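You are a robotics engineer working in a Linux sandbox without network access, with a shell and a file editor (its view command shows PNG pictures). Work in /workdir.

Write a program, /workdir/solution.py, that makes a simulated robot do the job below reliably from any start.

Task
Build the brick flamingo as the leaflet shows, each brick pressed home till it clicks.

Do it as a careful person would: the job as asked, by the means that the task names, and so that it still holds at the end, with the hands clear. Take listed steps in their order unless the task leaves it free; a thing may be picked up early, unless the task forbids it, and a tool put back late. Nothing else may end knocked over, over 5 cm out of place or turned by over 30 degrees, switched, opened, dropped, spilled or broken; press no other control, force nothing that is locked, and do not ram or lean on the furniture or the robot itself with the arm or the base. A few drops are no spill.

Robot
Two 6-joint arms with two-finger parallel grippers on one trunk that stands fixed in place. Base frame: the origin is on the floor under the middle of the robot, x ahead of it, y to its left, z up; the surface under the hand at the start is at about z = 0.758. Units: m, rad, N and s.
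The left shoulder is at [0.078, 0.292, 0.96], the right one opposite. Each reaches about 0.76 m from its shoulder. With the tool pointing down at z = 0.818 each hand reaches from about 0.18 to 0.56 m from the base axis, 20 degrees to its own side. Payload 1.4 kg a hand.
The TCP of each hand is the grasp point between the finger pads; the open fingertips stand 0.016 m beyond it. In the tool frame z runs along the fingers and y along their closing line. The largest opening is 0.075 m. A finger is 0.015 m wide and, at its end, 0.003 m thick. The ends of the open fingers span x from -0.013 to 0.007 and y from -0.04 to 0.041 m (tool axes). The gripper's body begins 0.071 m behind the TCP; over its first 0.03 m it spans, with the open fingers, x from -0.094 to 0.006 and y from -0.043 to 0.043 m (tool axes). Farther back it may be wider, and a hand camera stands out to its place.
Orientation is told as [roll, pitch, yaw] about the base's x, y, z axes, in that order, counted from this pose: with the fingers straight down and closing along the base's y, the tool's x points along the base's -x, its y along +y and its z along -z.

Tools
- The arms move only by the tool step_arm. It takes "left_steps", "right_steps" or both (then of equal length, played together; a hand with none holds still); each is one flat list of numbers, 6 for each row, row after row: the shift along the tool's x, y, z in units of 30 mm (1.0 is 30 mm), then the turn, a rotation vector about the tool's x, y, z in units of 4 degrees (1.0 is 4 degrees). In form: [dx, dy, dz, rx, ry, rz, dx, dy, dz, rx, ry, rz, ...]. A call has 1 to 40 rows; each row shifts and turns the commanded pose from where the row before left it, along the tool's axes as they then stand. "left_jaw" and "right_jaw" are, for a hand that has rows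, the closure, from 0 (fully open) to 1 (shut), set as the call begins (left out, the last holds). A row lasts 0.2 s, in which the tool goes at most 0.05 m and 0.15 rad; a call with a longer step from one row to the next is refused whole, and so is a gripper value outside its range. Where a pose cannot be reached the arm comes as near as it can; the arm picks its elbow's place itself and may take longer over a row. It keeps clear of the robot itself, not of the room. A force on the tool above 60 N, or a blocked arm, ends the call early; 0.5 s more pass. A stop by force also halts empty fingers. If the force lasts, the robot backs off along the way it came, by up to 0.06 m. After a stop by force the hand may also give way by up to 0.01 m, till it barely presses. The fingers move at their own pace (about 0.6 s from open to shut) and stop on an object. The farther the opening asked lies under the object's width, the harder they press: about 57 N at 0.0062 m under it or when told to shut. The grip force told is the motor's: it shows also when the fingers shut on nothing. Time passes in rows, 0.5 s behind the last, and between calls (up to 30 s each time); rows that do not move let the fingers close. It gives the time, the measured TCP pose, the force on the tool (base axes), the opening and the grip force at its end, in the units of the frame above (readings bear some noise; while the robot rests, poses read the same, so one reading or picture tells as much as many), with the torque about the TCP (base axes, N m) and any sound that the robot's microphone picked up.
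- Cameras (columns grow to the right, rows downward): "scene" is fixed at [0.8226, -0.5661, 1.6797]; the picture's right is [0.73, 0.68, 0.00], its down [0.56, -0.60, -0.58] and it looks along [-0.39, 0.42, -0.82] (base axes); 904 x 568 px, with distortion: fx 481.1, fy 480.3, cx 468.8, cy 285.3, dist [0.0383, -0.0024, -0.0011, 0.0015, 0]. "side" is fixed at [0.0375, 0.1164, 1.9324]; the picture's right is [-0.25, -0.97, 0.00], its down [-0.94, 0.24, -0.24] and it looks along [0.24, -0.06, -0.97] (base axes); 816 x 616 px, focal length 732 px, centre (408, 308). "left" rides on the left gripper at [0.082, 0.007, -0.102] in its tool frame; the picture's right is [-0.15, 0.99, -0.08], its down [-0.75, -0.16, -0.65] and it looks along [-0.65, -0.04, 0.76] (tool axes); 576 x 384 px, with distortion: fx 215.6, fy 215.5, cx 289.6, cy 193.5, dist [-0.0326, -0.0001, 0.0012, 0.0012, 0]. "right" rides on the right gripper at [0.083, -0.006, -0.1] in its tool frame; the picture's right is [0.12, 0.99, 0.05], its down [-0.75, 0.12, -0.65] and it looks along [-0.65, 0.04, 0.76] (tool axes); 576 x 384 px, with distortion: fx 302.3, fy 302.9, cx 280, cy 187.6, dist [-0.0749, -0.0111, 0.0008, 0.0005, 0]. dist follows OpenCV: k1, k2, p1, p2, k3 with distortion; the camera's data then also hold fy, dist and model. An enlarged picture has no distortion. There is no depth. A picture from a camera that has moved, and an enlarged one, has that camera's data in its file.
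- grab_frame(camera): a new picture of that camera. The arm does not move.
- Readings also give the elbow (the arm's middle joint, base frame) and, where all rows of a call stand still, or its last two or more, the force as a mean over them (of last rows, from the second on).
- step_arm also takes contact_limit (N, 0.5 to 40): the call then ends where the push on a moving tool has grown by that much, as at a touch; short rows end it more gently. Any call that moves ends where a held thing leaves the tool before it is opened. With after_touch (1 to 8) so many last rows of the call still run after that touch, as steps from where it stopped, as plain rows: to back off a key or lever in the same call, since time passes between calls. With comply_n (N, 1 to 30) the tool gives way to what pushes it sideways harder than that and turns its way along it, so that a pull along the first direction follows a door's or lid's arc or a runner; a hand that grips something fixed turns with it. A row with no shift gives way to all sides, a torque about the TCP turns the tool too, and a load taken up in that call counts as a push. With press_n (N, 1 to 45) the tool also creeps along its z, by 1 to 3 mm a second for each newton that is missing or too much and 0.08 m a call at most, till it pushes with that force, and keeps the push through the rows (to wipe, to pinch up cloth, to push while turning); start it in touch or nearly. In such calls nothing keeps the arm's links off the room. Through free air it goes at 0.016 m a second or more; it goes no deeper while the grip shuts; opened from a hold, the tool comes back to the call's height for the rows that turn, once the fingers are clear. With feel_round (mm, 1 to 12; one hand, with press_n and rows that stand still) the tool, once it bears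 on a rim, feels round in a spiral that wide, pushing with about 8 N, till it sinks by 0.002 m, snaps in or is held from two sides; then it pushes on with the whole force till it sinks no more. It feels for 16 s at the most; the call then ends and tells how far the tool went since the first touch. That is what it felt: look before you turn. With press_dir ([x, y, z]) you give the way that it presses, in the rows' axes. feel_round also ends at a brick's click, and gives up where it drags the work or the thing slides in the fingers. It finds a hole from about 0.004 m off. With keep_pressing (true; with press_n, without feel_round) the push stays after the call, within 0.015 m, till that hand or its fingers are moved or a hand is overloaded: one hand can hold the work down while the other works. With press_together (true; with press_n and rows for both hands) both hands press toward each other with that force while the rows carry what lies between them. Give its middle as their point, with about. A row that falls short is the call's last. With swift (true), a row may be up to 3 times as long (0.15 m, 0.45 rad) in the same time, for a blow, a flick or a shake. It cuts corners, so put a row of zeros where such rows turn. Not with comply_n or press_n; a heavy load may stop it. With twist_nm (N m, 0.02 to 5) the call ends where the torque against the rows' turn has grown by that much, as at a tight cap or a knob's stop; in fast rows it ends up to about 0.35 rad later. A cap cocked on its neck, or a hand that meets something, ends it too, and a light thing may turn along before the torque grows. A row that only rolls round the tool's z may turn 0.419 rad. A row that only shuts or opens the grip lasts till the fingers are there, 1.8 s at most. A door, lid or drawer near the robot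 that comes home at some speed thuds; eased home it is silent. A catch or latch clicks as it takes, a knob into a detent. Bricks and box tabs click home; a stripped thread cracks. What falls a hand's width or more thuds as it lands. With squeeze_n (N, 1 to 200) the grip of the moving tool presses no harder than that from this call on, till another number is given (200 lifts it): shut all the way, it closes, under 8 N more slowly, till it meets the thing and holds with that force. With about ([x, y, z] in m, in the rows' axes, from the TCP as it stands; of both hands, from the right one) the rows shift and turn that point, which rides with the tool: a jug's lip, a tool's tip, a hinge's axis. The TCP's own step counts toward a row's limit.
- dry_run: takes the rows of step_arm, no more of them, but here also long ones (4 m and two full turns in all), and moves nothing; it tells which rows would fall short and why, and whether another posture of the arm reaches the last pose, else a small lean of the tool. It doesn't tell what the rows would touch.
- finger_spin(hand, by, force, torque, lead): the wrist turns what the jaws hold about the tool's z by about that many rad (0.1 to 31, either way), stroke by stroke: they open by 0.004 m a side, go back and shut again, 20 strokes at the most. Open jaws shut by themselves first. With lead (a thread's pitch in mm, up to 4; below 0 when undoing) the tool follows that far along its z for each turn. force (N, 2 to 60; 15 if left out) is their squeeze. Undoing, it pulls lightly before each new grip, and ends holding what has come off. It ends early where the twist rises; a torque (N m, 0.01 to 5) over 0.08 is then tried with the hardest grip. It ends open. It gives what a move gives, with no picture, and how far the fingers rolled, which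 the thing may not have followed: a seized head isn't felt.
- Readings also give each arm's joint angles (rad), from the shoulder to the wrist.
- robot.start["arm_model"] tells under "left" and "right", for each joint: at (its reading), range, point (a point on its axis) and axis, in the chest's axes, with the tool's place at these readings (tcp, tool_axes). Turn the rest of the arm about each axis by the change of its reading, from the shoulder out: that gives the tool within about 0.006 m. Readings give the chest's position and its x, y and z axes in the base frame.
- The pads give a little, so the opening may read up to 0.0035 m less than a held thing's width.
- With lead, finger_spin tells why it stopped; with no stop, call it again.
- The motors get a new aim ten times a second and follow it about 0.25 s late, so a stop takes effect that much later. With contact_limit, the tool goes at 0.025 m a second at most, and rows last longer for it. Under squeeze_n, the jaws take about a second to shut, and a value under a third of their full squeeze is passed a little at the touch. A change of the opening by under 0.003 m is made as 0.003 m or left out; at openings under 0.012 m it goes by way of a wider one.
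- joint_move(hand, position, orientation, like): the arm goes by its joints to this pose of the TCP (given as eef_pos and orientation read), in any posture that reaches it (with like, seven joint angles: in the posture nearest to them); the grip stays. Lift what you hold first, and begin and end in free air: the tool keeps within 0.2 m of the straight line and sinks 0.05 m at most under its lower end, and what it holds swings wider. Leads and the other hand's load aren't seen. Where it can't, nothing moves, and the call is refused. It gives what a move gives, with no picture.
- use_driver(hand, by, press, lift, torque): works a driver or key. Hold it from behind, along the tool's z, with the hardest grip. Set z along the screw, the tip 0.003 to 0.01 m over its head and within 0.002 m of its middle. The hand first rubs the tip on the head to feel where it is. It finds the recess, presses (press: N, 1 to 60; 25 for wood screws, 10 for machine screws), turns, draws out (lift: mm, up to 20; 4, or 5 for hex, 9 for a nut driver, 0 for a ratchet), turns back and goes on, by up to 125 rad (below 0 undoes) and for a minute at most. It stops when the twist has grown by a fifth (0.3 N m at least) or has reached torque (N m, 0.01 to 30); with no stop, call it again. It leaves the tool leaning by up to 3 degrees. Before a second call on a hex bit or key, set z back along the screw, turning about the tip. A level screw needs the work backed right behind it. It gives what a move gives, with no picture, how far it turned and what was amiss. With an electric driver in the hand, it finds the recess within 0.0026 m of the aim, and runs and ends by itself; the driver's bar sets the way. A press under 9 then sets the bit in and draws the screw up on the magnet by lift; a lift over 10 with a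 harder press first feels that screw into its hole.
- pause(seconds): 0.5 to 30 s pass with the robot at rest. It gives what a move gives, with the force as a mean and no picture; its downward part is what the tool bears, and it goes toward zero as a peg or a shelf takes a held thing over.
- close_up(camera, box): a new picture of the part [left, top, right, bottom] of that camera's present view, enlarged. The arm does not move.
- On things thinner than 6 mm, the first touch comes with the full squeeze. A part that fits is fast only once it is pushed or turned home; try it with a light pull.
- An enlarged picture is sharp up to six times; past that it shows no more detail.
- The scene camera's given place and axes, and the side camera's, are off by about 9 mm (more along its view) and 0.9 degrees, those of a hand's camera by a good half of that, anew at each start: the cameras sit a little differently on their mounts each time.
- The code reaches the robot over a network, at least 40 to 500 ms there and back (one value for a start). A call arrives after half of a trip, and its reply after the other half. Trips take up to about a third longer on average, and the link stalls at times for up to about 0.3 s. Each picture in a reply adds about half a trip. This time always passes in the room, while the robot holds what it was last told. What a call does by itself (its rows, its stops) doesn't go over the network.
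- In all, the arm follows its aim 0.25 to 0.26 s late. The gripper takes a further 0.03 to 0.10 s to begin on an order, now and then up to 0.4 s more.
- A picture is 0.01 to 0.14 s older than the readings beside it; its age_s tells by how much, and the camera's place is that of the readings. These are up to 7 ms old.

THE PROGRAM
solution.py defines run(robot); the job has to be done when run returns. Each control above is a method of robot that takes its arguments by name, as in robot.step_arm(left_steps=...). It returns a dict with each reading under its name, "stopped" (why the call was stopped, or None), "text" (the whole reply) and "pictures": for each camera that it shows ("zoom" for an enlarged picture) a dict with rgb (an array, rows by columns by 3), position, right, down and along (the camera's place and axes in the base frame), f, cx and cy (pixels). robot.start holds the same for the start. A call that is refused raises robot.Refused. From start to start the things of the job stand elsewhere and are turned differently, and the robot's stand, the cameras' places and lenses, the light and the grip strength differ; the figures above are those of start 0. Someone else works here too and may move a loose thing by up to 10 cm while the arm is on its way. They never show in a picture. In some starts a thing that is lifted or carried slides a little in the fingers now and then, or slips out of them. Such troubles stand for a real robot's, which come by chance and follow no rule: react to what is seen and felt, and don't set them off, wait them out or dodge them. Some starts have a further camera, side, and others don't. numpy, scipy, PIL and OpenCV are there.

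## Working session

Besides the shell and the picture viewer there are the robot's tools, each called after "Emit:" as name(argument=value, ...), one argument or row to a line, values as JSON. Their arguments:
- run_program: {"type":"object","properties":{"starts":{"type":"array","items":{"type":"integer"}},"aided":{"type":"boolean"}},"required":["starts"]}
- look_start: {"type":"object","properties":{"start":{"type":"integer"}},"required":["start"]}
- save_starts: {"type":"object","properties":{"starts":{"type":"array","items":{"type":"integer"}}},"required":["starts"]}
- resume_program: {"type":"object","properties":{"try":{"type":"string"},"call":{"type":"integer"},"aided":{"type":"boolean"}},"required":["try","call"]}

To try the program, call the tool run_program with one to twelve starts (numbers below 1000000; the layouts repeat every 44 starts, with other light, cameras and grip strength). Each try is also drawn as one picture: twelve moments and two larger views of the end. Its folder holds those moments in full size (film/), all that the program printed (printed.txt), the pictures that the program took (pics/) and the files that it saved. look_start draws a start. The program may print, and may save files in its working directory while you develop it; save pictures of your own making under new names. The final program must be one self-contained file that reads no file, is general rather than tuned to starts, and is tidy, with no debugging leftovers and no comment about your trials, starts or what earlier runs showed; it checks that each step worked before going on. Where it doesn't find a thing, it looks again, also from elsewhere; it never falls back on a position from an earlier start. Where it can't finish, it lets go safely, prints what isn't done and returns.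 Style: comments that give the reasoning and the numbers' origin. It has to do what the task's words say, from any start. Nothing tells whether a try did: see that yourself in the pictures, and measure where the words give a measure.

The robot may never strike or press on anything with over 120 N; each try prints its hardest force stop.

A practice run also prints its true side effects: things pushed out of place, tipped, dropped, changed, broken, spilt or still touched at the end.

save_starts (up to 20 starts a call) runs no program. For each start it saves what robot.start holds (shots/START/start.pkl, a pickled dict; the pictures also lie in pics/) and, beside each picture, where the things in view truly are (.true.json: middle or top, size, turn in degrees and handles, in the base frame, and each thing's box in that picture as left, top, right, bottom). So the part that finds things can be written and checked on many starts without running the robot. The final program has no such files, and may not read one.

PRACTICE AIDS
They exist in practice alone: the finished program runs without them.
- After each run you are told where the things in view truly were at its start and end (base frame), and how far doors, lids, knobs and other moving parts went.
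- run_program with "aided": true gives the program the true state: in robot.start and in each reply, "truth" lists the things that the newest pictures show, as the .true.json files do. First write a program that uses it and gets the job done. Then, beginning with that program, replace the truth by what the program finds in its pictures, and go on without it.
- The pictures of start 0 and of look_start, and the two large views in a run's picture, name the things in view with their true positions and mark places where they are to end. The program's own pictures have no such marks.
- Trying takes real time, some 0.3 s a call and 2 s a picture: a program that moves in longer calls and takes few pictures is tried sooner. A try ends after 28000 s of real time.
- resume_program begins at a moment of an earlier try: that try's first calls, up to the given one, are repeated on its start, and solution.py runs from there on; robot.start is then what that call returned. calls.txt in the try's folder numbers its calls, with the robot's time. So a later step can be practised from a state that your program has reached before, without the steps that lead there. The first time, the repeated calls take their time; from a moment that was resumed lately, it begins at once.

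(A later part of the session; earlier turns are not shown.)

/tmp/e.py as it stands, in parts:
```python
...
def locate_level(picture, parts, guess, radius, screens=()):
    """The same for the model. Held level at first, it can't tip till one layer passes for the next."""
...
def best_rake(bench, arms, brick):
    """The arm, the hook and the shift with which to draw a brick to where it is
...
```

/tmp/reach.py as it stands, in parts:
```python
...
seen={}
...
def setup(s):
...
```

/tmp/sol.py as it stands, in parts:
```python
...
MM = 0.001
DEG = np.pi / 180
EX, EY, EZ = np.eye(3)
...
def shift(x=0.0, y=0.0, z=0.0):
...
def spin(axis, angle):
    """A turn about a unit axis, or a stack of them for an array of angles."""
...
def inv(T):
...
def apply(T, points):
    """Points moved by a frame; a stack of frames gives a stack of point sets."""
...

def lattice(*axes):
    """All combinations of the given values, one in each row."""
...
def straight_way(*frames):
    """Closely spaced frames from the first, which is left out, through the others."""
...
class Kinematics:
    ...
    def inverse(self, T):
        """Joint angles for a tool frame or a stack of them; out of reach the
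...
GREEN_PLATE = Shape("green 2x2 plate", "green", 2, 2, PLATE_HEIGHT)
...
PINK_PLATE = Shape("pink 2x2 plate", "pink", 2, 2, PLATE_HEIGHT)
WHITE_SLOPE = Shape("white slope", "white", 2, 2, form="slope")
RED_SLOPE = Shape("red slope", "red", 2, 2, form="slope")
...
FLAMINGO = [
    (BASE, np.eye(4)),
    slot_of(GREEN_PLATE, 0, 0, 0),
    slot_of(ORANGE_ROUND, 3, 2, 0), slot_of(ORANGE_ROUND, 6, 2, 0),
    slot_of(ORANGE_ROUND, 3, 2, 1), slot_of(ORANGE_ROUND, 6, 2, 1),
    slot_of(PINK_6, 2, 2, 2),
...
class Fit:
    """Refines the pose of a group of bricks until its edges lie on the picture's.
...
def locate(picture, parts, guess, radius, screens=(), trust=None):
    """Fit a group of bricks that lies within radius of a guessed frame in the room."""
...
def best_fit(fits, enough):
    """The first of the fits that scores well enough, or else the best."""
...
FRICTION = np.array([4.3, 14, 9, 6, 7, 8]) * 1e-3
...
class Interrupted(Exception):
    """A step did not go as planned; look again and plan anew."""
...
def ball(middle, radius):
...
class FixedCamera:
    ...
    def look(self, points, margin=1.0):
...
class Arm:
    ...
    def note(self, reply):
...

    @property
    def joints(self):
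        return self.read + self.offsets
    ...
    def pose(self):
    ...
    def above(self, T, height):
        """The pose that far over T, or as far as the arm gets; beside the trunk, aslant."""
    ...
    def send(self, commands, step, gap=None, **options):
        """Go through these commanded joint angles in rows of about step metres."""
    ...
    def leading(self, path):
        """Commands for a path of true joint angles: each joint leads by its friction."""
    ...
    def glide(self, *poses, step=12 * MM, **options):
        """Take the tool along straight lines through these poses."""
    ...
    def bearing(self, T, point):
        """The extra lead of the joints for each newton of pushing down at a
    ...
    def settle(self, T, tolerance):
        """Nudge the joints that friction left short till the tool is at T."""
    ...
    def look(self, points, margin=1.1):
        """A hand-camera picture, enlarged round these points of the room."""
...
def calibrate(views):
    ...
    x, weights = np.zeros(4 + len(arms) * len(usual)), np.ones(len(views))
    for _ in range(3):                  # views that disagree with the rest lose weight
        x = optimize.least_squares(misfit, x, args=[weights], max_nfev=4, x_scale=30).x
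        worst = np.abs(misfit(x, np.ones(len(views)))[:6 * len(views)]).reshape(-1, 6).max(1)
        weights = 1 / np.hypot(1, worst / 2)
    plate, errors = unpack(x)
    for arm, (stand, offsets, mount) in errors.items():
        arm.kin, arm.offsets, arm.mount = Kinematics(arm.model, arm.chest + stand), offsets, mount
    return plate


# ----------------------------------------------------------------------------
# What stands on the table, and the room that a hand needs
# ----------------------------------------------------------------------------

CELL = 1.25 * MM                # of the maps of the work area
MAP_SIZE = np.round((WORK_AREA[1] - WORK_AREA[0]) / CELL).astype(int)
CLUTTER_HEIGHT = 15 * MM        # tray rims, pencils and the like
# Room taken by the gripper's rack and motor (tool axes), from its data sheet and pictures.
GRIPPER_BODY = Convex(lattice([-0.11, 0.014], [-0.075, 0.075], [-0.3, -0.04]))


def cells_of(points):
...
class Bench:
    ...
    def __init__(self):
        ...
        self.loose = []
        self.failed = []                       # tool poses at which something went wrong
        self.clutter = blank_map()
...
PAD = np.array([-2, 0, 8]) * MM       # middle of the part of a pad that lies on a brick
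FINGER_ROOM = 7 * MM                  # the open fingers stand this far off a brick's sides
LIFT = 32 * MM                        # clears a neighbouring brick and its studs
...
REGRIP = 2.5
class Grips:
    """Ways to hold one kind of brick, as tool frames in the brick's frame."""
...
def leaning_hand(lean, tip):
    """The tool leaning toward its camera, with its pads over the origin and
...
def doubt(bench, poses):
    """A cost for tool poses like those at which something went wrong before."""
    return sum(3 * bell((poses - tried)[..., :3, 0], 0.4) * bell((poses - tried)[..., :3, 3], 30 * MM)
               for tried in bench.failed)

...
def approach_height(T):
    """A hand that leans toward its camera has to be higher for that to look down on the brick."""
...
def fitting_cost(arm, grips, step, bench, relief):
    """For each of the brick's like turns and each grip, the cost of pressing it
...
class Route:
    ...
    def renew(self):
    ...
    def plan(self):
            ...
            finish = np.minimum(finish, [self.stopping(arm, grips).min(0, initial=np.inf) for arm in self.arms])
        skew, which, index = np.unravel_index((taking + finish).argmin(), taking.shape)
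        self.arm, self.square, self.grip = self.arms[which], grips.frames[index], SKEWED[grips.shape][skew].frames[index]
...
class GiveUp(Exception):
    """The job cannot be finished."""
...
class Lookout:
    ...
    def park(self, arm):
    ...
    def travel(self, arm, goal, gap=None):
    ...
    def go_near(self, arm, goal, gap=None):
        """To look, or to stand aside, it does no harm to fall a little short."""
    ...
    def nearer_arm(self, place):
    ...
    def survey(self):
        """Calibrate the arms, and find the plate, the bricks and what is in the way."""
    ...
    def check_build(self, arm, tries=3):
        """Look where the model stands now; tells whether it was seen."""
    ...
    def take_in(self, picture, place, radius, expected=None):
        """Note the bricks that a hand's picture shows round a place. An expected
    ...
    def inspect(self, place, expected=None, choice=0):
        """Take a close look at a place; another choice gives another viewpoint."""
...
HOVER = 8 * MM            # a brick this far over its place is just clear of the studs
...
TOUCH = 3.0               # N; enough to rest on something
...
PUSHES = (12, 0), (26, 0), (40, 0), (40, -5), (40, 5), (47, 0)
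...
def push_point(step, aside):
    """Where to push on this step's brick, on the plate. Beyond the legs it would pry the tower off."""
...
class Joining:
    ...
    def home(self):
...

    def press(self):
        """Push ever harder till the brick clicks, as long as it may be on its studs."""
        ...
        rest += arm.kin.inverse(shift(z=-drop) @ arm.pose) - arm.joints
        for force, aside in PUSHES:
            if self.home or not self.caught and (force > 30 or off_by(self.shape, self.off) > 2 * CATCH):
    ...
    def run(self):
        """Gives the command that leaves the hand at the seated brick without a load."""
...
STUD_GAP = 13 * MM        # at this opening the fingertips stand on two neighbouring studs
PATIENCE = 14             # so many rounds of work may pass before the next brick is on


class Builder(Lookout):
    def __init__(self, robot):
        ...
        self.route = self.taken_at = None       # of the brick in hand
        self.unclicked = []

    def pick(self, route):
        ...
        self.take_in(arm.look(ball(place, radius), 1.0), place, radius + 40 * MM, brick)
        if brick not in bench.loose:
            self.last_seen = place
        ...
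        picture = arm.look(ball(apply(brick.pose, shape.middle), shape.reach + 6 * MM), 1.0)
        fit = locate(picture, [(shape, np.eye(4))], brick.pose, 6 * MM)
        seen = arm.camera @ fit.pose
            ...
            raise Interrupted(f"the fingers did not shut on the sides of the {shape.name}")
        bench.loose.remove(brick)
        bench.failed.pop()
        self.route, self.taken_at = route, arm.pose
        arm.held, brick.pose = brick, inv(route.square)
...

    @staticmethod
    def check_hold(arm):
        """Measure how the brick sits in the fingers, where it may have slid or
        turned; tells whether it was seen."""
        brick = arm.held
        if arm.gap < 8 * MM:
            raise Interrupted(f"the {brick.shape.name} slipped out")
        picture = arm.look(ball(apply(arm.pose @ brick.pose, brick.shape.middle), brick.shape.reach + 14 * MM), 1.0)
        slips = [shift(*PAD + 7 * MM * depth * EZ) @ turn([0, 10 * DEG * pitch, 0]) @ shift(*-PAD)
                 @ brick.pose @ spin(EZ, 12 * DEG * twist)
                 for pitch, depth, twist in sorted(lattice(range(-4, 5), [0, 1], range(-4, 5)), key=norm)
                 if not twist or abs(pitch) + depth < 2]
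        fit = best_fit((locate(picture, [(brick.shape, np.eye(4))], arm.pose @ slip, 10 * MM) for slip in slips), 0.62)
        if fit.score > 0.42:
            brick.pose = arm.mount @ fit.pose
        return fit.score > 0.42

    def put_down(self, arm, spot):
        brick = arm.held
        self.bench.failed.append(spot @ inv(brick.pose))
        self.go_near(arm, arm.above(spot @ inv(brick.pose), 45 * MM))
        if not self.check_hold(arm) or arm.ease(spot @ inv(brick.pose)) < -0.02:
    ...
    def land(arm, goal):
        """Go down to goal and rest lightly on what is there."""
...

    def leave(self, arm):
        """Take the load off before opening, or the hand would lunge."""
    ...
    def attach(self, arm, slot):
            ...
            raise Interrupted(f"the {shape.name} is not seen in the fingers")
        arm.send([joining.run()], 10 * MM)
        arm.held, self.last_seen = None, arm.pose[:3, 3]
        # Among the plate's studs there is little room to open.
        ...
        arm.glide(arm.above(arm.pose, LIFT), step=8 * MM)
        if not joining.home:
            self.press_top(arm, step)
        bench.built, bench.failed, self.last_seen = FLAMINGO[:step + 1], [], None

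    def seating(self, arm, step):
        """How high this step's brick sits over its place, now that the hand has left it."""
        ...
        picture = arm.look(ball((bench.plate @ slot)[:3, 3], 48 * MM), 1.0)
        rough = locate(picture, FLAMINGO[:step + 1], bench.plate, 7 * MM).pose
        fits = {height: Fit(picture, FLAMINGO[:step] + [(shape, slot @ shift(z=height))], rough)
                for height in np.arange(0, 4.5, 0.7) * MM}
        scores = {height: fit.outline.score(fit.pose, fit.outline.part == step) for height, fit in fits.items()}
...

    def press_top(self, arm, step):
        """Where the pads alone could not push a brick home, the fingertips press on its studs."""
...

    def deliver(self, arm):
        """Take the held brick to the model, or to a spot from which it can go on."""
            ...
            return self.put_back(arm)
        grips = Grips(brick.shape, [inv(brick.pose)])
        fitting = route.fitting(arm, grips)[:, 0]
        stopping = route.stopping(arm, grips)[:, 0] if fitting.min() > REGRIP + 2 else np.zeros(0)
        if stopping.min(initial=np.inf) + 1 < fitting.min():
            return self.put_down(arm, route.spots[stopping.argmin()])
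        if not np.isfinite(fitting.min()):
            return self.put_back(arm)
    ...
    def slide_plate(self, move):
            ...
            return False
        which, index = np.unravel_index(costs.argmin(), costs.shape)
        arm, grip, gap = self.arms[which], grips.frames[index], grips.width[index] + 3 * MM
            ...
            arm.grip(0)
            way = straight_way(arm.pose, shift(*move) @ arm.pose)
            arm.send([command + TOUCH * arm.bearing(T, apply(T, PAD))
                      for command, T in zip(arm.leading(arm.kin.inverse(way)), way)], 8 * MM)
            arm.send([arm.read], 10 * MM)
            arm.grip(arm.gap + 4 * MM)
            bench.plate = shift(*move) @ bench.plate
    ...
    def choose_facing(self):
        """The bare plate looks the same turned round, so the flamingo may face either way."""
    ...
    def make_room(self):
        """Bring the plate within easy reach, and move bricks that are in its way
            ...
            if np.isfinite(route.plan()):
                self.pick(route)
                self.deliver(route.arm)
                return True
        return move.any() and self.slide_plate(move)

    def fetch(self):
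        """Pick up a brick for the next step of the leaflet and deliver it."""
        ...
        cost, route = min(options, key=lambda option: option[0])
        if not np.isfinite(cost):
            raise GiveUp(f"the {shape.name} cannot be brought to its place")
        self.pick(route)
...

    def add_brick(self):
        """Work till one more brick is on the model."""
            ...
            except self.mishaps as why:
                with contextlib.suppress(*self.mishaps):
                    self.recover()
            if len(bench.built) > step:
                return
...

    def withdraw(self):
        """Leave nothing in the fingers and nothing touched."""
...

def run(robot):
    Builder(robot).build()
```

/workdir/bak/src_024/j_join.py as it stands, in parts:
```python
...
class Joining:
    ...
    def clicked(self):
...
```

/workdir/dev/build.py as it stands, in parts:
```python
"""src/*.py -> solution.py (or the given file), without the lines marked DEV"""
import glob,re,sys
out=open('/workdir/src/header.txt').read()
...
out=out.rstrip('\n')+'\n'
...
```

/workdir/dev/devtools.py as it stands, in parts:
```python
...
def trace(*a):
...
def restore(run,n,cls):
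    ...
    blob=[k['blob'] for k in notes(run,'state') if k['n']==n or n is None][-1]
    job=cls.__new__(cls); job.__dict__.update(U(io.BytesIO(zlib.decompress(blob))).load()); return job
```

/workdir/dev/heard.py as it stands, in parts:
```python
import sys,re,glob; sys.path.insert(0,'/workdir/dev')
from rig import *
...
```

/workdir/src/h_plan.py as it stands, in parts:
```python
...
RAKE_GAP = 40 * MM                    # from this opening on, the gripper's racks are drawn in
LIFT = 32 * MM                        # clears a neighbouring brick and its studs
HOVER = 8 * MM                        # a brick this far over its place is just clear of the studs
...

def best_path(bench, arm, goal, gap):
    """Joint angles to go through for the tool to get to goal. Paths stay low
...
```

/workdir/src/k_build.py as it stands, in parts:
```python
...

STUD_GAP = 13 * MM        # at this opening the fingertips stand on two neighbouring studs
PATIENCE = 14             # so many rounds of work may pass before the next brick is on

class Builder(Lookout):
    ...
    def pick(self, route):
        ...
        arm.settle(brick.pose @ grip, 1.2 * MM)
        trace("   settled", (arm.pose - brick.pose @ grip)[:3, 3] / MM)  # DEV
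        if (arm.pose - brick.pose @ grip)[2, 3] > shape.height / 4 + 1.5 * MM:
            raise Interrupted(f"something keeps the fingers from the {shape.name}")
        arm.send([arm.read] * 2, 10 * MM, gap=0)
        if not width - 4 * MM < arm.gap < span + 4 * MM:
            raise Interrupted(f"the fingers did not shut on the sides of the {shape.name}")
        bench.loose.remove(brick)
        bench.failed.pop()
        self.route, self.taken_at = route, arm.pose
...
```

```bash
cd /workdir && cat > /tmp/e1.py <<'EOF'
import sys; sys.path.insert(0,'/workdir/dev')
from ed import *
sub('a','def lattice(*axes):','''def cheapest(costs):
    return np.unravel_index(np.argmin(costs), np.shape(costs))


def lattice(*axes):''')
sub('h','np.unravel_index((taking + finish).argmin(), taking.shape)','cheapest(taking + finish)')
sub('h','np.unravel_index(costs.argmin(), costs.shape)','cheapest(costs)')
sub('k','np.unravel_index(costs.argmin(), costs.shape)','cheapest(costs)')

cut('j','    def press(self):','        for force, aside in PUSHES:','''    def unloaded(self):
        """The command that leaves no load on the hand once the brick is home and the model on the table."""
        arm = self.arm
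        drop = (arm.pose @ arm.held.pose)[2, 3] - self.bias[2] - self.slot[2, 3] - self.level
        lead = (arm.sent - arm.read).clip(-FRICTION, FRICTION)
        return arm.kin.inverse(shift(z=-drop) @ arm.pose) - arm.offsets + lead

    def press(self):
        """Push ever harder till the brick clicks, as long as it may be on its studs."""
        arm, bench, rest = self.arm, self.bench, self.unloaded()
''')

sub('k','''PATIENCE = 14             # so many rounds of work may pass before the next brick is on
''','''PATIENCE = 20             # so many rounds of work may pass before the next brick is on
# The steps whose bricks carry no other.
TOPS = [step for step, (shape, _) in enumerate(FLAMINGO) if shape in (GREEN_PLATE, WHITE_SLOPE, RED_SLOPE, PINK_PLATE)]
''')
cut('k','        self.unclicked = []\n','        if brick not in bench.loose:','''
    def reach_for(self, arm, brick, grip, gap):
        """Bring the open hand to a loose brick. Someone may have moved that
        meanwhile, so it is looked at from above and again from close by."""
        bench, shape, planned = self.bench, brick.shape, brick.pose
        bench.tried.append(planned @ grip)
        self.go_near(arm, arm.above(planned @ grip, approach_height(planned @ grip)), gap)
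        place, radius = planned[:3, 3], shape.reach + 25 * MM
        self.take_in(arm.look(ball(place, radius), 1.0), place, radius + 40 * MM, brick)
''')
sub('k','fit = locate(picture, [(shape, np.eye(4))], brick.pose, 6 * MM)','fit = locate_brick(picture, shape, brick.pose, 6 * MM)')
sub('k','''        trace("   settled", (arm.pose - brick.pose @ grip)[:3, 3] / MM)  # DEV
''','''        trace("   settled", (arm.pose - brick.pose @ grip)[:3, 3] / MM)  # DEV

    def pick(self, route):
        bench, arm, brick, grip, shape = self.bench, route.arm, route.brick, route.grip, route.brick.shape
        width, span = Grips(shape, [route.square, grip]).width
        trace("pick", arm.hand, shape.name, brick.pose[:3, 3] / MM, "lean", Grips(shape, [grip]).lean / DEG, "twist", Grips(shape, [grip]).skew[0] / DEG, "pad", Grips(shape, [grip]).pad[0] / MM, arm.kin.inverse(brick.pose @ grip))  # DEV
        self.reach_for(arm, brick, grip, span + 2 * FINGER_ROOM)
''')
sub('k','''        bench.loose.remove(brick)
        bench.failed.pop()
''','''        bench.loose.remove(brick)
''')
sub('k','locate(picture, [(brick.shape, np.eye(4))], arm.pose @ slip, 10 * MM)','locate_brick(picture, brick.shape, arm.pose @ slip, 10 * MM)')
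sub('k','''    def leave(self, arm):''','''    @staticmethod
    def draw(arm, move):
        """Move along the table, resting lightly on what is under the fingertips."""
        way = straight_way(arm.pose, shift(*move) @ arm.pose)
        arm.send([command + TOUCH * arm.bearing(T, apply(T, PAD))
                  for command, T in zip(arm.leading(arm.kin.inverse(way)), way)], 8 * MM)
        arm.send([arm.read], 10 * MM)

    def rake(self, brick, arm, hook, move):
        trace("rake", arm.hand, brick.shape.name, brick.pose[:3, 3] / MM, move / MM, arm.kin.inverse(brick.pose @ hook))  # DEV
        self.reach_for(arm, brick, shift(z=HOVER) @ hook, RAKE_GAP)
        self.land(arm, brick.pose @ hook)
        trace("   hooked", (arm.pose - brick.pose @ hook)[:3, 3] / MM)  # DEV
        self.draw(arm, move)
        self.bench.tried.append(arm.pose)
        brick.pose = shift(*move) @ brick.pose
        self.last_seen = brick.pose[:3, 3]
        arm.glide(arm.above(arm.pose, LIFT), step=8 * MM)
        self.inspect(self.last_seen, brick)

    def leave(self, arm):''')
sub('k','''            way = straight_way(arm.pose, shift(*move) @ arm.pose)
            arm.send([command + TOUCH * arm.bearing(T, apply(T, PAD))
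                      for command, T in zip(arm.leading(arm.kin.inverse(way)), way)], 8 * MM)
            arm.send([arm.read], 10 * MM)
''','''            self.draw(arm, move)
''')
sub('k','''        arm.send([joining.run()], 10 * MM)
''','''        try:
            rest = joining.run()
        except self.mishaps as why:
            if not joining.caught:
                raise
            trace("   let go, caught:", why)  # DEV
            rest = joining.unloaded()            # carried off, the brick would take the model along
        arm.send([rest], 10 * MM)
''')
sub('k','''        if not joining.home:
            self.press_top(arm, step)
''','''        if not joining.home:
            self.press_home(arm, step)
''')
sub('k','''        rough = locate(picture, FLAMINGO[:step + 1], bench.plate, 7 * MM).pose
        fits = {height: Fit(picture, FLAMINGO[:step] + [(shape, slot @ shift(z=height))], rough)
''','''        rough = best_fit((locate_level(picture, FLAMINGO[:step + 1] + bench.built[step + 1:], bench.plate, radius)
                          for radius in (6 * MM, 13 * MM)), 0.7).pose
        fits = {height: Fit(picture, FLAMINGO[:step] + [(shape, slot @ shift(z=height))] + bench.built[step + 1:], rough)
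''')
cut('k','    def press_top(self, arm, step):','    def deliver(self, arm):','''    def push_studs(self, arms, step, force, aside=0):
        """Press on a brick of the model with the fingertips."""
        bench, (shape, slot) = self.bench, FLAMINGO[step]
        along = np.clip(apply(inv(slot), push_point(step, aside))[0], *shape.studs.centres[[0, -1], 0])
        touches = Grips(shape, [shift(along) @ spin(EZ, heading * DEG) @ leaning_hand(lean * DEG, shape.studs.top + 3 * MM)
                                for heading in range(0, 360, 180 if len(shape.studs.centres) == 2 else 90)
                                for lean in range(-30, 31, 10)], STUD_GAP)
        relief = bench.relief(parts=bench.built[:step] + bench.built[step + 1:])
        costs = np.array([fitting_cost(arm, touches, step, bench, relief)[0] - (arm is self.active) for arm in arms])
        if not np.isfinite(costs.min()):
            raise Interrupted(f"the top of the {shape.name} is out of reach")
        which, index = cheapest(costs)
        arm, touch = arms[which], slot @ touches.frames[index]
        self.travel(arm, arm.above(bench.plate @ touch, 20 * MM), STUD_GAP)
        goal = shift(z=self.seating(arm, step)) @ bench.plate @ touch
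        arm.glide(goal)
        arm.settle(goal, 1.5 * MM)
        trace("   top settled", step, arm.hand, costs.min(), touches.lean[index] / DEG, mmdeg(inv(goal) @ arm.pose))  # DEV
        clicks = arm.clicks  # DEV
        landed = arm.sent + arm.kin.inverse(shift(z=-3 * MM) @ arm.pose) - arm.joints
        arm.push(landed, force, apply(bench.plate @ slot, along * EX))
        trace("   top press", force, arm.clicks - clicks, mmdeg(inv(goal) @ arm.pose))  # DEV
        arm.glide(arm.above(arm.pose, 20 * MM), step=8 * MM)

    def press_home(self, arm, step):
        """For a brick that the pads alone could not push till it clicked."""
        clicks = arm.clicks
        for force, aside in PUSHES[1:]:
            self.push_studs([arm], step, force, aside)
            if arm.clicks > clicks:
                return
        if self.seating(arm, step) > MM:
            raise Interrupted(f"the {FLAMINGO[step][0].name} would not go home")

''')
sub('k','''        grips = Grips(brick.shape, [inv(brick.pose)])
        fitting = route.fitting(arm, grips)[:, 0]
        stopping = route.stopping(arm, grips)[:, 0] if fitting.min() > REGRIP + 2 else np.zeros(0)
''','''        fitting, stopping = route.fitting(arm, Grips(brick.shape, [inv(brick.pose)]))[:, 0], np.zeros(0)
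        if fitting.min() > REGRIP + 2:
            stopping = route.stopping(arm, Grips(brick.shape, like_turns(brick.shape) @ inv(brick.pose)))
''')
sub('k','''            return self.put_down(arm, route.spots[stopping.argmin()])
''','''            spot, way = cheapest(stopping)
            return self.put_down(arm, route.spots[spot] @ like_turns(brick.shape)[way])
''')
sub('k','''        if not np.isfinite(cost):
            raise GiveUp(f"the {shape.name} cannot''','''        raking = best_rake(bench, self.arms, route.brick)
        if raking:
            return self.rake(route.brick, *raking)
        if not np.isfinite(cost):
            raise GiveUp(f"the {shape.name} cannot''')
sub('k','''        self.pick(route)
        self.deliver(route.arm)

    def recover''','''        self.pick(route)
        return self.deliver(route.arm)

    def recover''')
cut('k','    def add_brick(self):','    def withdraw(self):','''    @contextlib.contextmanager
    def attempt(self):
        try:
            yield
        except self.mishaps as why:
            trace("INTERRUPTED", why)  # DEV
            with contextlib.suppress(*self.mishaps):
                self.recover()

    def add_brick(self):
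        """Work till one more brick is on the model."""
        bench, step = self.bench, len(self.bench.built)
        for count in range(PATIENCE):
            checkpoint(self)  # DEV
            with self.attempt():
                if not self.surveyed:
                    self.survey()
                    self.choose_facing()
                elif self.active and self.active.held:
                    self.route.renew()
                    self.deliver(self.active)
                elif count > PATIENCE / 2 or not self.make_room():
                    self.fetch()
            if len(bench.built) > step:
                trace("BUILT", step)  # DEV
                return
        raise GiveUp("too many attempts failed")

    @property
    def fast_joints(self):
        return sum(arm.clicks - arm.pops for arm in self.arms)

    def firm_up(self):
        """Pressing one brick on can spring another's joint. The tops are then pressed
        once more, and all bricks under them with them. Tells whether all are fast."""
        # Two joints that spring at once make one sound, so after a pop the count alone won't do.
        due, sure = len(FLAMINGO) - 1, not any(arm.pops for arm in self.arms)
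        for force in (26, 26, 40, 40):
            checkpoint(self)  # DEV
            trace("firm up", sure, self.fast_joints, due)  # DEV
            if sure and self.fast_joints >= due:
                break
            due, sure = max(due, self.fast_joints), True
            with self.attempt():
                self.check_build(self.nearer_arm(self.bench.plate[:3, 3]))
            for step in TOPS:
                with self.attempt():
                    self.push_studs(self.arms, step, force)
            self.withdraw()
        return self.fast_joints >= due

''')
cut('k','        with contextlib.suppress(*self.mishaps):\n            if arm:\n                self.park','def run(robot)','''        for _ in range(3):
            with self.attempt():
                if self.active:
                    self.park(self.active)
        self.arms[0].wait(10)                    # a joint that is going to spring does so soon

    def build(self):
        try:
            while len(self.bench.built) < len(FLAMINGO):
                self.add_brick()
        except GiveUp as why:
            left = ", ".join(shape.name for shape, _ in FLAMINGO[len(self.bench.built):])
            print(f"Not finished, as {why}. Still to go on: {left}.")
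            return
        finally:
            self.withdraw()
        if not self.firm_up():
            print("All bricks are on, but a joint may be loose: not every one was heard to click home.")


''')
sub('e','''    @property
    def joints(self):''','''    def wait(self, seconds):
        self.note(self.robot.pause(seconds=seconds))

    @property
    def joints(self):''')
import re,glob
for f in glob.glob('/workdir/src/*.py'):
    s=open(f).read(); s2=s.replace('bench.failed','bench.tried').replace('self.failed = []                       # tool poses at which something went wrong','self.tried = []                        # tool poses that have not got the present step done')
    if s!=s2: open(f,'w').write(s2)
sub('h','"""A cost for tool poses like those at which something went wrong before."""','"""A cost for tool poses like those that were tried in vain."""')
EOF
python3 /tmp/e1.py && grep -n "listen" src/*.py && python3 dev/build.py /tmp/sol.py && python3 dev/lint.py /tmp/sol.py; python3 - <<'EOF'
import sys; sys.path.insert(0,'/workdir/dev')
from rig import *
C=calls('027_start16')
import collections
print(collections.Counter((n,tuple(k for k in r if not k.startswith(('left','right')))) for n,k,r in C.values()).most_common(12))
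for n in range(647,660): print(n,C[n][0],C[n][2].get('time_s'),C[n][2].get('heard'))
EOF
```

```text
src/e_arm.py:84:        self.listen(reply)
src/e_arm.py:88:    def listen(self, reply):
2403 lines; longest 127
unused []
unused in edges {'eye'}
unused in fitting {'arm'}
[(('step_arm', ('stopped', 'text', 'time_s', 'chest position', 'chest axes', 'pictures', 'n')), 388), (('step_arm', ('stopped', 'text', 'time_s', 'chest position', 'chest axes', 'heard', 'pictures', 'n')), 18), (('close_up', ('stopped', 'text', '5.96 times; it has an f, cx and cy of its own', 'pictures', 'n')), 18), (('joint_move', ('stopped', 'text', 'time_s', 'chest position', 'chest axes', 'pictures', 'n')), 16), (('close_up', ('stopped', 'text', '5.95 times; it has an f, cx and cy of its own', 'pictures', 'n')), 7), (('close_up', ('stopped', 'text', '0.91 times; it has an f, cx and cy of its own', 'pictures', 'n')), 6), (('close_up', ('stopped', 'text', '0.97 times; it has an f, cx and cy of its own', 'pictures', 'n')), 6), (('close_up', ('stopped', 'text', '2.79 times; it has an f, cx and cy of its own', 'pictures', 'n')), 4), (('close_up', ('stopped', 'text', '2.94 times; it has an f, cx and cy of its own', 'pictures', 'n')), 4), (('close_up', ('stopped', 'text', '3.02 times; it has an f, cx and cy of its own', 'pictures', 'n')), 4), (('close_up', ('stopped', 'text', '3.71 times; it has an f, cx and cy of its own', 'pictures', 'n')), 4), (('close_up', ('stopped', 'text', '3.28 times; it has an f, cx and cy of its own', 'pictures', 'n')), 3)]
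647 step_arm 1332.5 click
648 close_up None None
649 step_arm 1334.5 None
650 step_arm 1335.9 None
651 step_arm 1338.1 None
652 step_arm 1342.0 None
653 close_up None None
654 step_arm 1345.4 None
655 close_up None None
656 step_arm 1347.2 None
657 step_arm 1348.3 pop
658 step_arm 1349.4 None
659 step_arm 1350.7 None
```

```bash
cd /workdir && cat > /tmp/e2.py <<'EOF'
import sys; sys.path.insert(0,'/workdir/dev')
from ed import *
sub('k','''        self.arms[0].wait(10)                    # a joint that is going to spring does so soon
''','')
sub('e','''    def wait(self, seconds):
        self.note(self.robot.pause(seconds=seconds))

''','')
cut('e','        self.listen(reply)\n','    @property\n    def joints','''        # A joint clicks as it goes home, and pops as it springs.
        self.clicks += str(reply.get("heard")).count("click")
        self.pops += str(reply.get("heard")).count("pop")
        if reply.get("heard") and reply["heard"] != "click": trace("   HEARD", reply["heard"])  # DEV
        self.force = np.array(reply.get(self.hand + "_mean force", reply[self.hand + "_wrist_force"]))  # DEV
        self.reply = reply  # DEV

''')
s=open('/workdir/dev/devtools.py').read()
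s=s.replace(".load()); return job",""".load())
    if hasattr(job.bench,'failed'): job.bench.tried=job.bench.failed
    for a in job.arms: a.pops=getattr(a,'pops',0)
    return job""")
open('/workdir/dev/devtools.py','w').write(s)
EOF
python3 /tmp/e2.py; cat > /tmp/t1.py <<'EOF'
import sys,time,glob; sys.path.insert(0,'/workdir/dev')
from st import *
for d in sorted(glob.glob('/workdir/runs/027*')):
    run=d.split('/')[-1]; j=state(run,None); b=j.bench; b.built=FLAMINGO[:]; b.loose=[]
    out=[]
    for step in TOPS:
        shape,slot=FLAMINGO[step]
        along = np.clip(apply(inv(slot), push_point(step, 0))[0], *shape.studs.centres[[0, -1], 0])
        touches = Grips(shape, [shift(along) @ spin(EZ, heading * DEG) @ leaning_hand(lean * DEG, shape.studs.top + 3 * MM)
                                for heading in range(0, 360, 180 if len(shape.studs.centres) == 2 else 90)
                                for lean in range(-30, 31, 10)], STUD_GAP)
        relief = b.relief(parts=b.built[:step] + b.built[step + 1:])
        costs = np.array([fitting_cost(arm, touches, step, b, relief)[0] for arm in j.arms])
        w,i=cheapest(costs); out.append((step,int(w),round(touches.lean[i]/DEG),round(float(costs.min()),1),round(along/MM)))
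    print(run,out)
EOF
python3 /tmp/t1.py
```

```text
027_start16 [(1, 1, 30, 6.4, 0), (7, 0, 30, inf, -8), (10, 0, 30, inf, -8), (15, 0, 20, 2.0, 0)]
027_start17 [(1, 0, 0, 0.5, 0), (7, 1, 30, 5.8, -8), (10, 0, 30, inf, -8), (15, 0, 10, 0.8, 0)]
027_start18 [(1, 1, 10, 1.9, 0), (7, 1, 30, 6.0, -8), (10, 0, 30, inf, -8), (15, 0, 10, 1.3, 0)]
027_start20 [(1, 1, 20, 4.0, 0), (7, 1, 30, 6.6, -8), (10, 0, 30, inf, -8), (15, 0, 10, 1.3, 0)]
027_start21 [(1, 0, 20, 3.0, 0), (7, 0, 30, inf, -8), (10, 0, 30, inf, -8), (15, 1, 10, 1.4, 0)]
027_start32 [(1, 0, 30, inf, 0), (7, 0, 30, inf, -8), (10, 0, 30, inf, -8), (15, 0, 30, 4.0, 0)]
027_start33 [(1, 1, 10, 2.0, 0), (7, 1, 30, 6.1, -8), (10, 0, 30, inf, -8), (15, 0, 10, 1.1, 0)]
027_start4 [(1, 0, 0, 0.6, 0), (7, 0, 20, 22.4, -8), (10, 0, 30, inf, -8), (15, 0, 10, 0.9, 0)]
027_start57 [(1, 0, 0, 0.2, 0), (7, 1, 30, 5.7, -8), (10, 0, 30, inf, -8), (15, 0, 0, 0.5, 0)]
027_start58 [(1, 1, 0, 0.3, 0), (7, 0, 30, 5.6, -8), (10, 0, 30, inf, -8), (15, 0, 10, 1.5, 0)]
027_start6 [(1, 1, 10, 0.8, 0), (7, 1, 30, 5.8, -8), (10, 0, 30, inf, -8), (15, 0, 20, 2.1, 0)]
027_start8 [(1, 0, 30, inf, 0), (7, 0, 30, inf, -8), (10, 0, 30, inf, -8), (15, 0, 20, 2.0, 0)]
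```

```bash
cd /workdir && cat > /tmp/t2.py <<'EOF'
import sys,time,glob; sys.path.insert(0,'/workdir/dev'); sys.path.insert(0,'/tmp')
from reach import *
for l,s in sorted(seen.items()):
    b,arms=setup(s); hard=[]; t=time.time()
    for br in b.loose:
        c=picking_cost(arms,br,b.relief(without=[br]),b).min((1,2))
        if c.min()>5:
            r=best_rake(b,arms,br)
            hard.append((br.shape.name,br.pose[:2,3].round(2).tolist(),int(c.argmin()),round(float(c.min()),1), r and (r[0].hand,round(Grips(br.shape,[r[1]]).lean[0]/DEG),(r[2]*100).round().tolist())))
    if hard: print(l,hard,'%.1f'%(time.time()-t))
EOF
python3 /tmp/t2.py
```

```text
import 2.074317693710327
3 [('white slope', [0.61, 0.5], 1, 7.0, None)] 0.4
13 [('white 1x2 brick', [0.18, 0.26], 0, 13.3, None)] 0.5
16 [('red slope', [0.66, -0.3], 2, 7.0, None)] 0.4
20 [('red slope', [0.65, -0.21], 1, 8.4, None)] 0.5
21 [('red slope', [0.21, -0.38], 2, 10.1, ('right', 20, [3.0, -3.0, 0.0]))] 0.8
24 [('white slope', [0.79, 0.19], 0, inf, ('left', 58, [-12.0, 4.0, 0.0]))] 0.9
33 [('pink 2x6 brick', [0.72, 0.31], 2, 9.4, None)] 0.6
```

```bash
cd /workdir && cat > /tmp/e3.py <<'EOF'
import sys; sys.path.insert(0,'/workdir/dev')
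from ed import *
sub('k','''STUD_GAP = 13 * MM        # at this opening the fingertips stand on two neighbouring studs
''','')
sub('h','''LIFT = 32''','''STUD_GAP = 13 * MM                    # at this one the fingertips stand on two neighbouring studs
LIFT = 32''')
cut('k','        touches = Grips(shape, [shift(along)','        costs = np.array([fitting_cost(arm, touches','''        touches, relief = stud_touches(shape, along), bench.relief(parts=bench.built[:step] + bench.built[step + 1:])
''')
sub('h','''def best_path(''','''def stud_touches(shape, along):
    """Ways to hold the fingertips 3 mm over the pair of studs that far along a brick."""
    frames = [shift(along) @ spin(EZ, heading * DEG) @ shift(aside * MM) @ leaning_hand(lean * DEG, shape.studs.top + 3 * MM)
              for heading in range(0, 360, 180 if len(shape.studs.centres) == 2 else 90)
              for lean in range(-30, 31, 10) for aside in (0, 3, 6)]
    return Grips(shape, frames, STUD_GAP)


def best_path(''')
EOF
python3 /tmp/e3.py; python3 - <<'EOF'
s=open('/tmp/t1.py').read()
i=s.index('        touches ='); j=s.index('        relief')
open('/tmp/t1.py','w').write((s[:i]+'        touches=stud_touches(shape,along)\n'+s[j:]).replace('round(along/MM)','round(touches.pad[i,0]/MM),round(touches.frames[i,0,0],1)'))
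EOF
python3 /tmp/t1.py | sed 's/np.float64//g'
```

```text
027_start16 [(1, 1, 30, 6.4, 0, (-0.9)), (7, 0, 10, 1.8, -2, (-1.0)), (10, 0, 30, inf, -8, (-0.9)), (15, 0, 20, 2.0, 0, (0.0))]
027_start17 [(1, 0, 0, 0.5, 0, (0.0)), (7, 1, 0, 0.6, -2, (-1.0)), (10, 0, 0, 0.6, -2, (-1.0)), (15, 0, 10, 0.8, 0, (1.0))]
027_start18 [(1, 0, 10, 1.2, -3, (1.0)), (7, 0, 10, 0.8, -2, (-1.0)), (10, 0, 0, 1.1, -2, (-1.0)), (15, 0, 10, 1.3, 0, (0.0))]
027_start20 [(1, 1, 20, 3.8, -3, (0.9)), (7, 0, 10, 1.5, -2, (-1.0)), (10, 0, 30, inf, -8, (-0.9)), (15, 0, 10, 1.3, 0, (-1.0))]
027_start21 [(1, 0, 20, 3.0, 0, (0.9)), (7, 1, 10, 0.8, -2, (-1.0)), (10, 1, 0, 1.3, -2, (-1.0)), (15, 1, 10, 1.4, 0, (-0.0))]
027_start32 [(1, 0, 30, inf, 0, (-0.9)), (7, 0, 30, inf, -8, (-0.9)), (10, 0, 30, inf, -8, (-0.9)), (15, 0, 30, 4.0, 0, (0.0))]
027_start33 [(1, 1, 10, 2.0, 0, (1.0)), (7, 0, 10, 1.0, -2, (-1.0)), (10, 1, 20, 2.3, -2, (-0.9)), (15, 0, 10, 1.1, 0, (1.0))]
027_start4 [(1, 0, 0, 0.6, 0, (1.0)), (7, 0, 0, 0.5, -2, (-1.0)), (10, 0, 0, 0.5, -2, (-1.0)), (15, 0, 10, 0.9, 0, (0.0))]
027_start57 [(1, 0, 0, 0.2, 0, (1.0)), (7, 0, 0, 0.3, -2, (-1.0)), (10, 0, 0, 0.3, -2, (-1.0)), (15, 0, 0, 0.5, 0, (1.0))]
027_start58 [(1, 1, 0, 0.3, 0, (0.0)), (7, 0, 0, 0.7, -2, (-1.0)), (10, 0, 10, 1.1, -2, (-1.0)), (15, 0, 10, 1.5, 0, (1.0))]
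027_start6 [(1, 1, 10, 0.8, 0, (1.0)), (7, 1, 0, 0.8, -2, (-1.0)), (10, 1, 10, 1.3, -2, (-1.0)), (15, 0, 20, 2.1, 0, (0.9))]
027_start8 [(1, 0, 30, inf, 0, (-0.9)), (7, 0, 20, 2.2, -2, (-0.9)), (10, 0, 30, inf, -8, (-0.9)), (15, 0, 20, 2.0, 0, (0.0))]
```

```bash
cd /workdir && cat > /tmp/t3.py <<'EOF'
import sys,time,glob; sys.path.insert(0,'/workdir/dev')
from st import *
run='027_start4'
ns=[k['n'] for k in notes(run,'state')]; print(ns)
j=state(run,ns[1]); t=time.time(); j.bench.take_stock(); print('stock',time.time()-t)
j=state(run,ns[-12]); b=j.bench; b.tried=[]; print(len(b.built), j.active and j.active.held)
for br in b.loose:
    if br.shape is FLAMINGO[len(b.built)][0]:
        t=time.time(); r=Route(b,j.arms,br); c=r.plan(); print(br.pose[:3,3],c,r.arm.hand,time.time()-t)
        st=r.stopping(r.arm,Grips(br.shape,like_turns(br.shape)@r.square)); print(st.shape,st.min(),r.spots[cheapest(st)[0]][:3,3],time.time()-t)
        print(best_rake(b,j.arms,br),time.time()-t)
EOF
python3 /tmp/t3.py; dev/use.sh; rm -rf bak/src_028; cp -r src bak/src_028; df -h /workdir | tail -1; du -sh runs
```

```text
[0, 265, 290, 320, 350, 368, 396]
stock 2.1863245964050293
/dev/vda        252G  7.8G   74G  10% /
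5.8G	runsTraceback (most recent call last):
  File "/tmp/t3.py", line 6, in <module>
    j=state(run,ns[-12]); b=j.bench; b.tried=[]; print(len(b.built), j.active and j.active.held)
                ~~^^^^^
IndexError: list index out of range
```

```bash
cd /workdir && sed -i 's/ns\[-12\]/ns[-1]/' /tmp/t3.py && python3 /tmp/t3.py; tail -5 runs/027_start4/out.txt | cut -c1-200
```

```text
[0, 265, 290, 320, 350, 368, 396]
stock 2.121285915374756
5 None
[0.73 0.48 0.76] 10.849115710632143 left 0.589322566986084
(23, 24) 6.767149824594812 [0.5  0.46 0.76] 0.6065196990966797
None 0.6722629070281982
#393    measure 0.683 0.82 off [-0.17 0.15 0.21 0.08 -0.11 -0.32] slip [-0.00 0.01 -0.00] place [0.05 0.41 0.13 0.03] F 2.2
#396 BUILT 4
#396 -- state, built 4 t 705 cpu 56.4
#396 search done, missing ()
#396 plan (inf)
```

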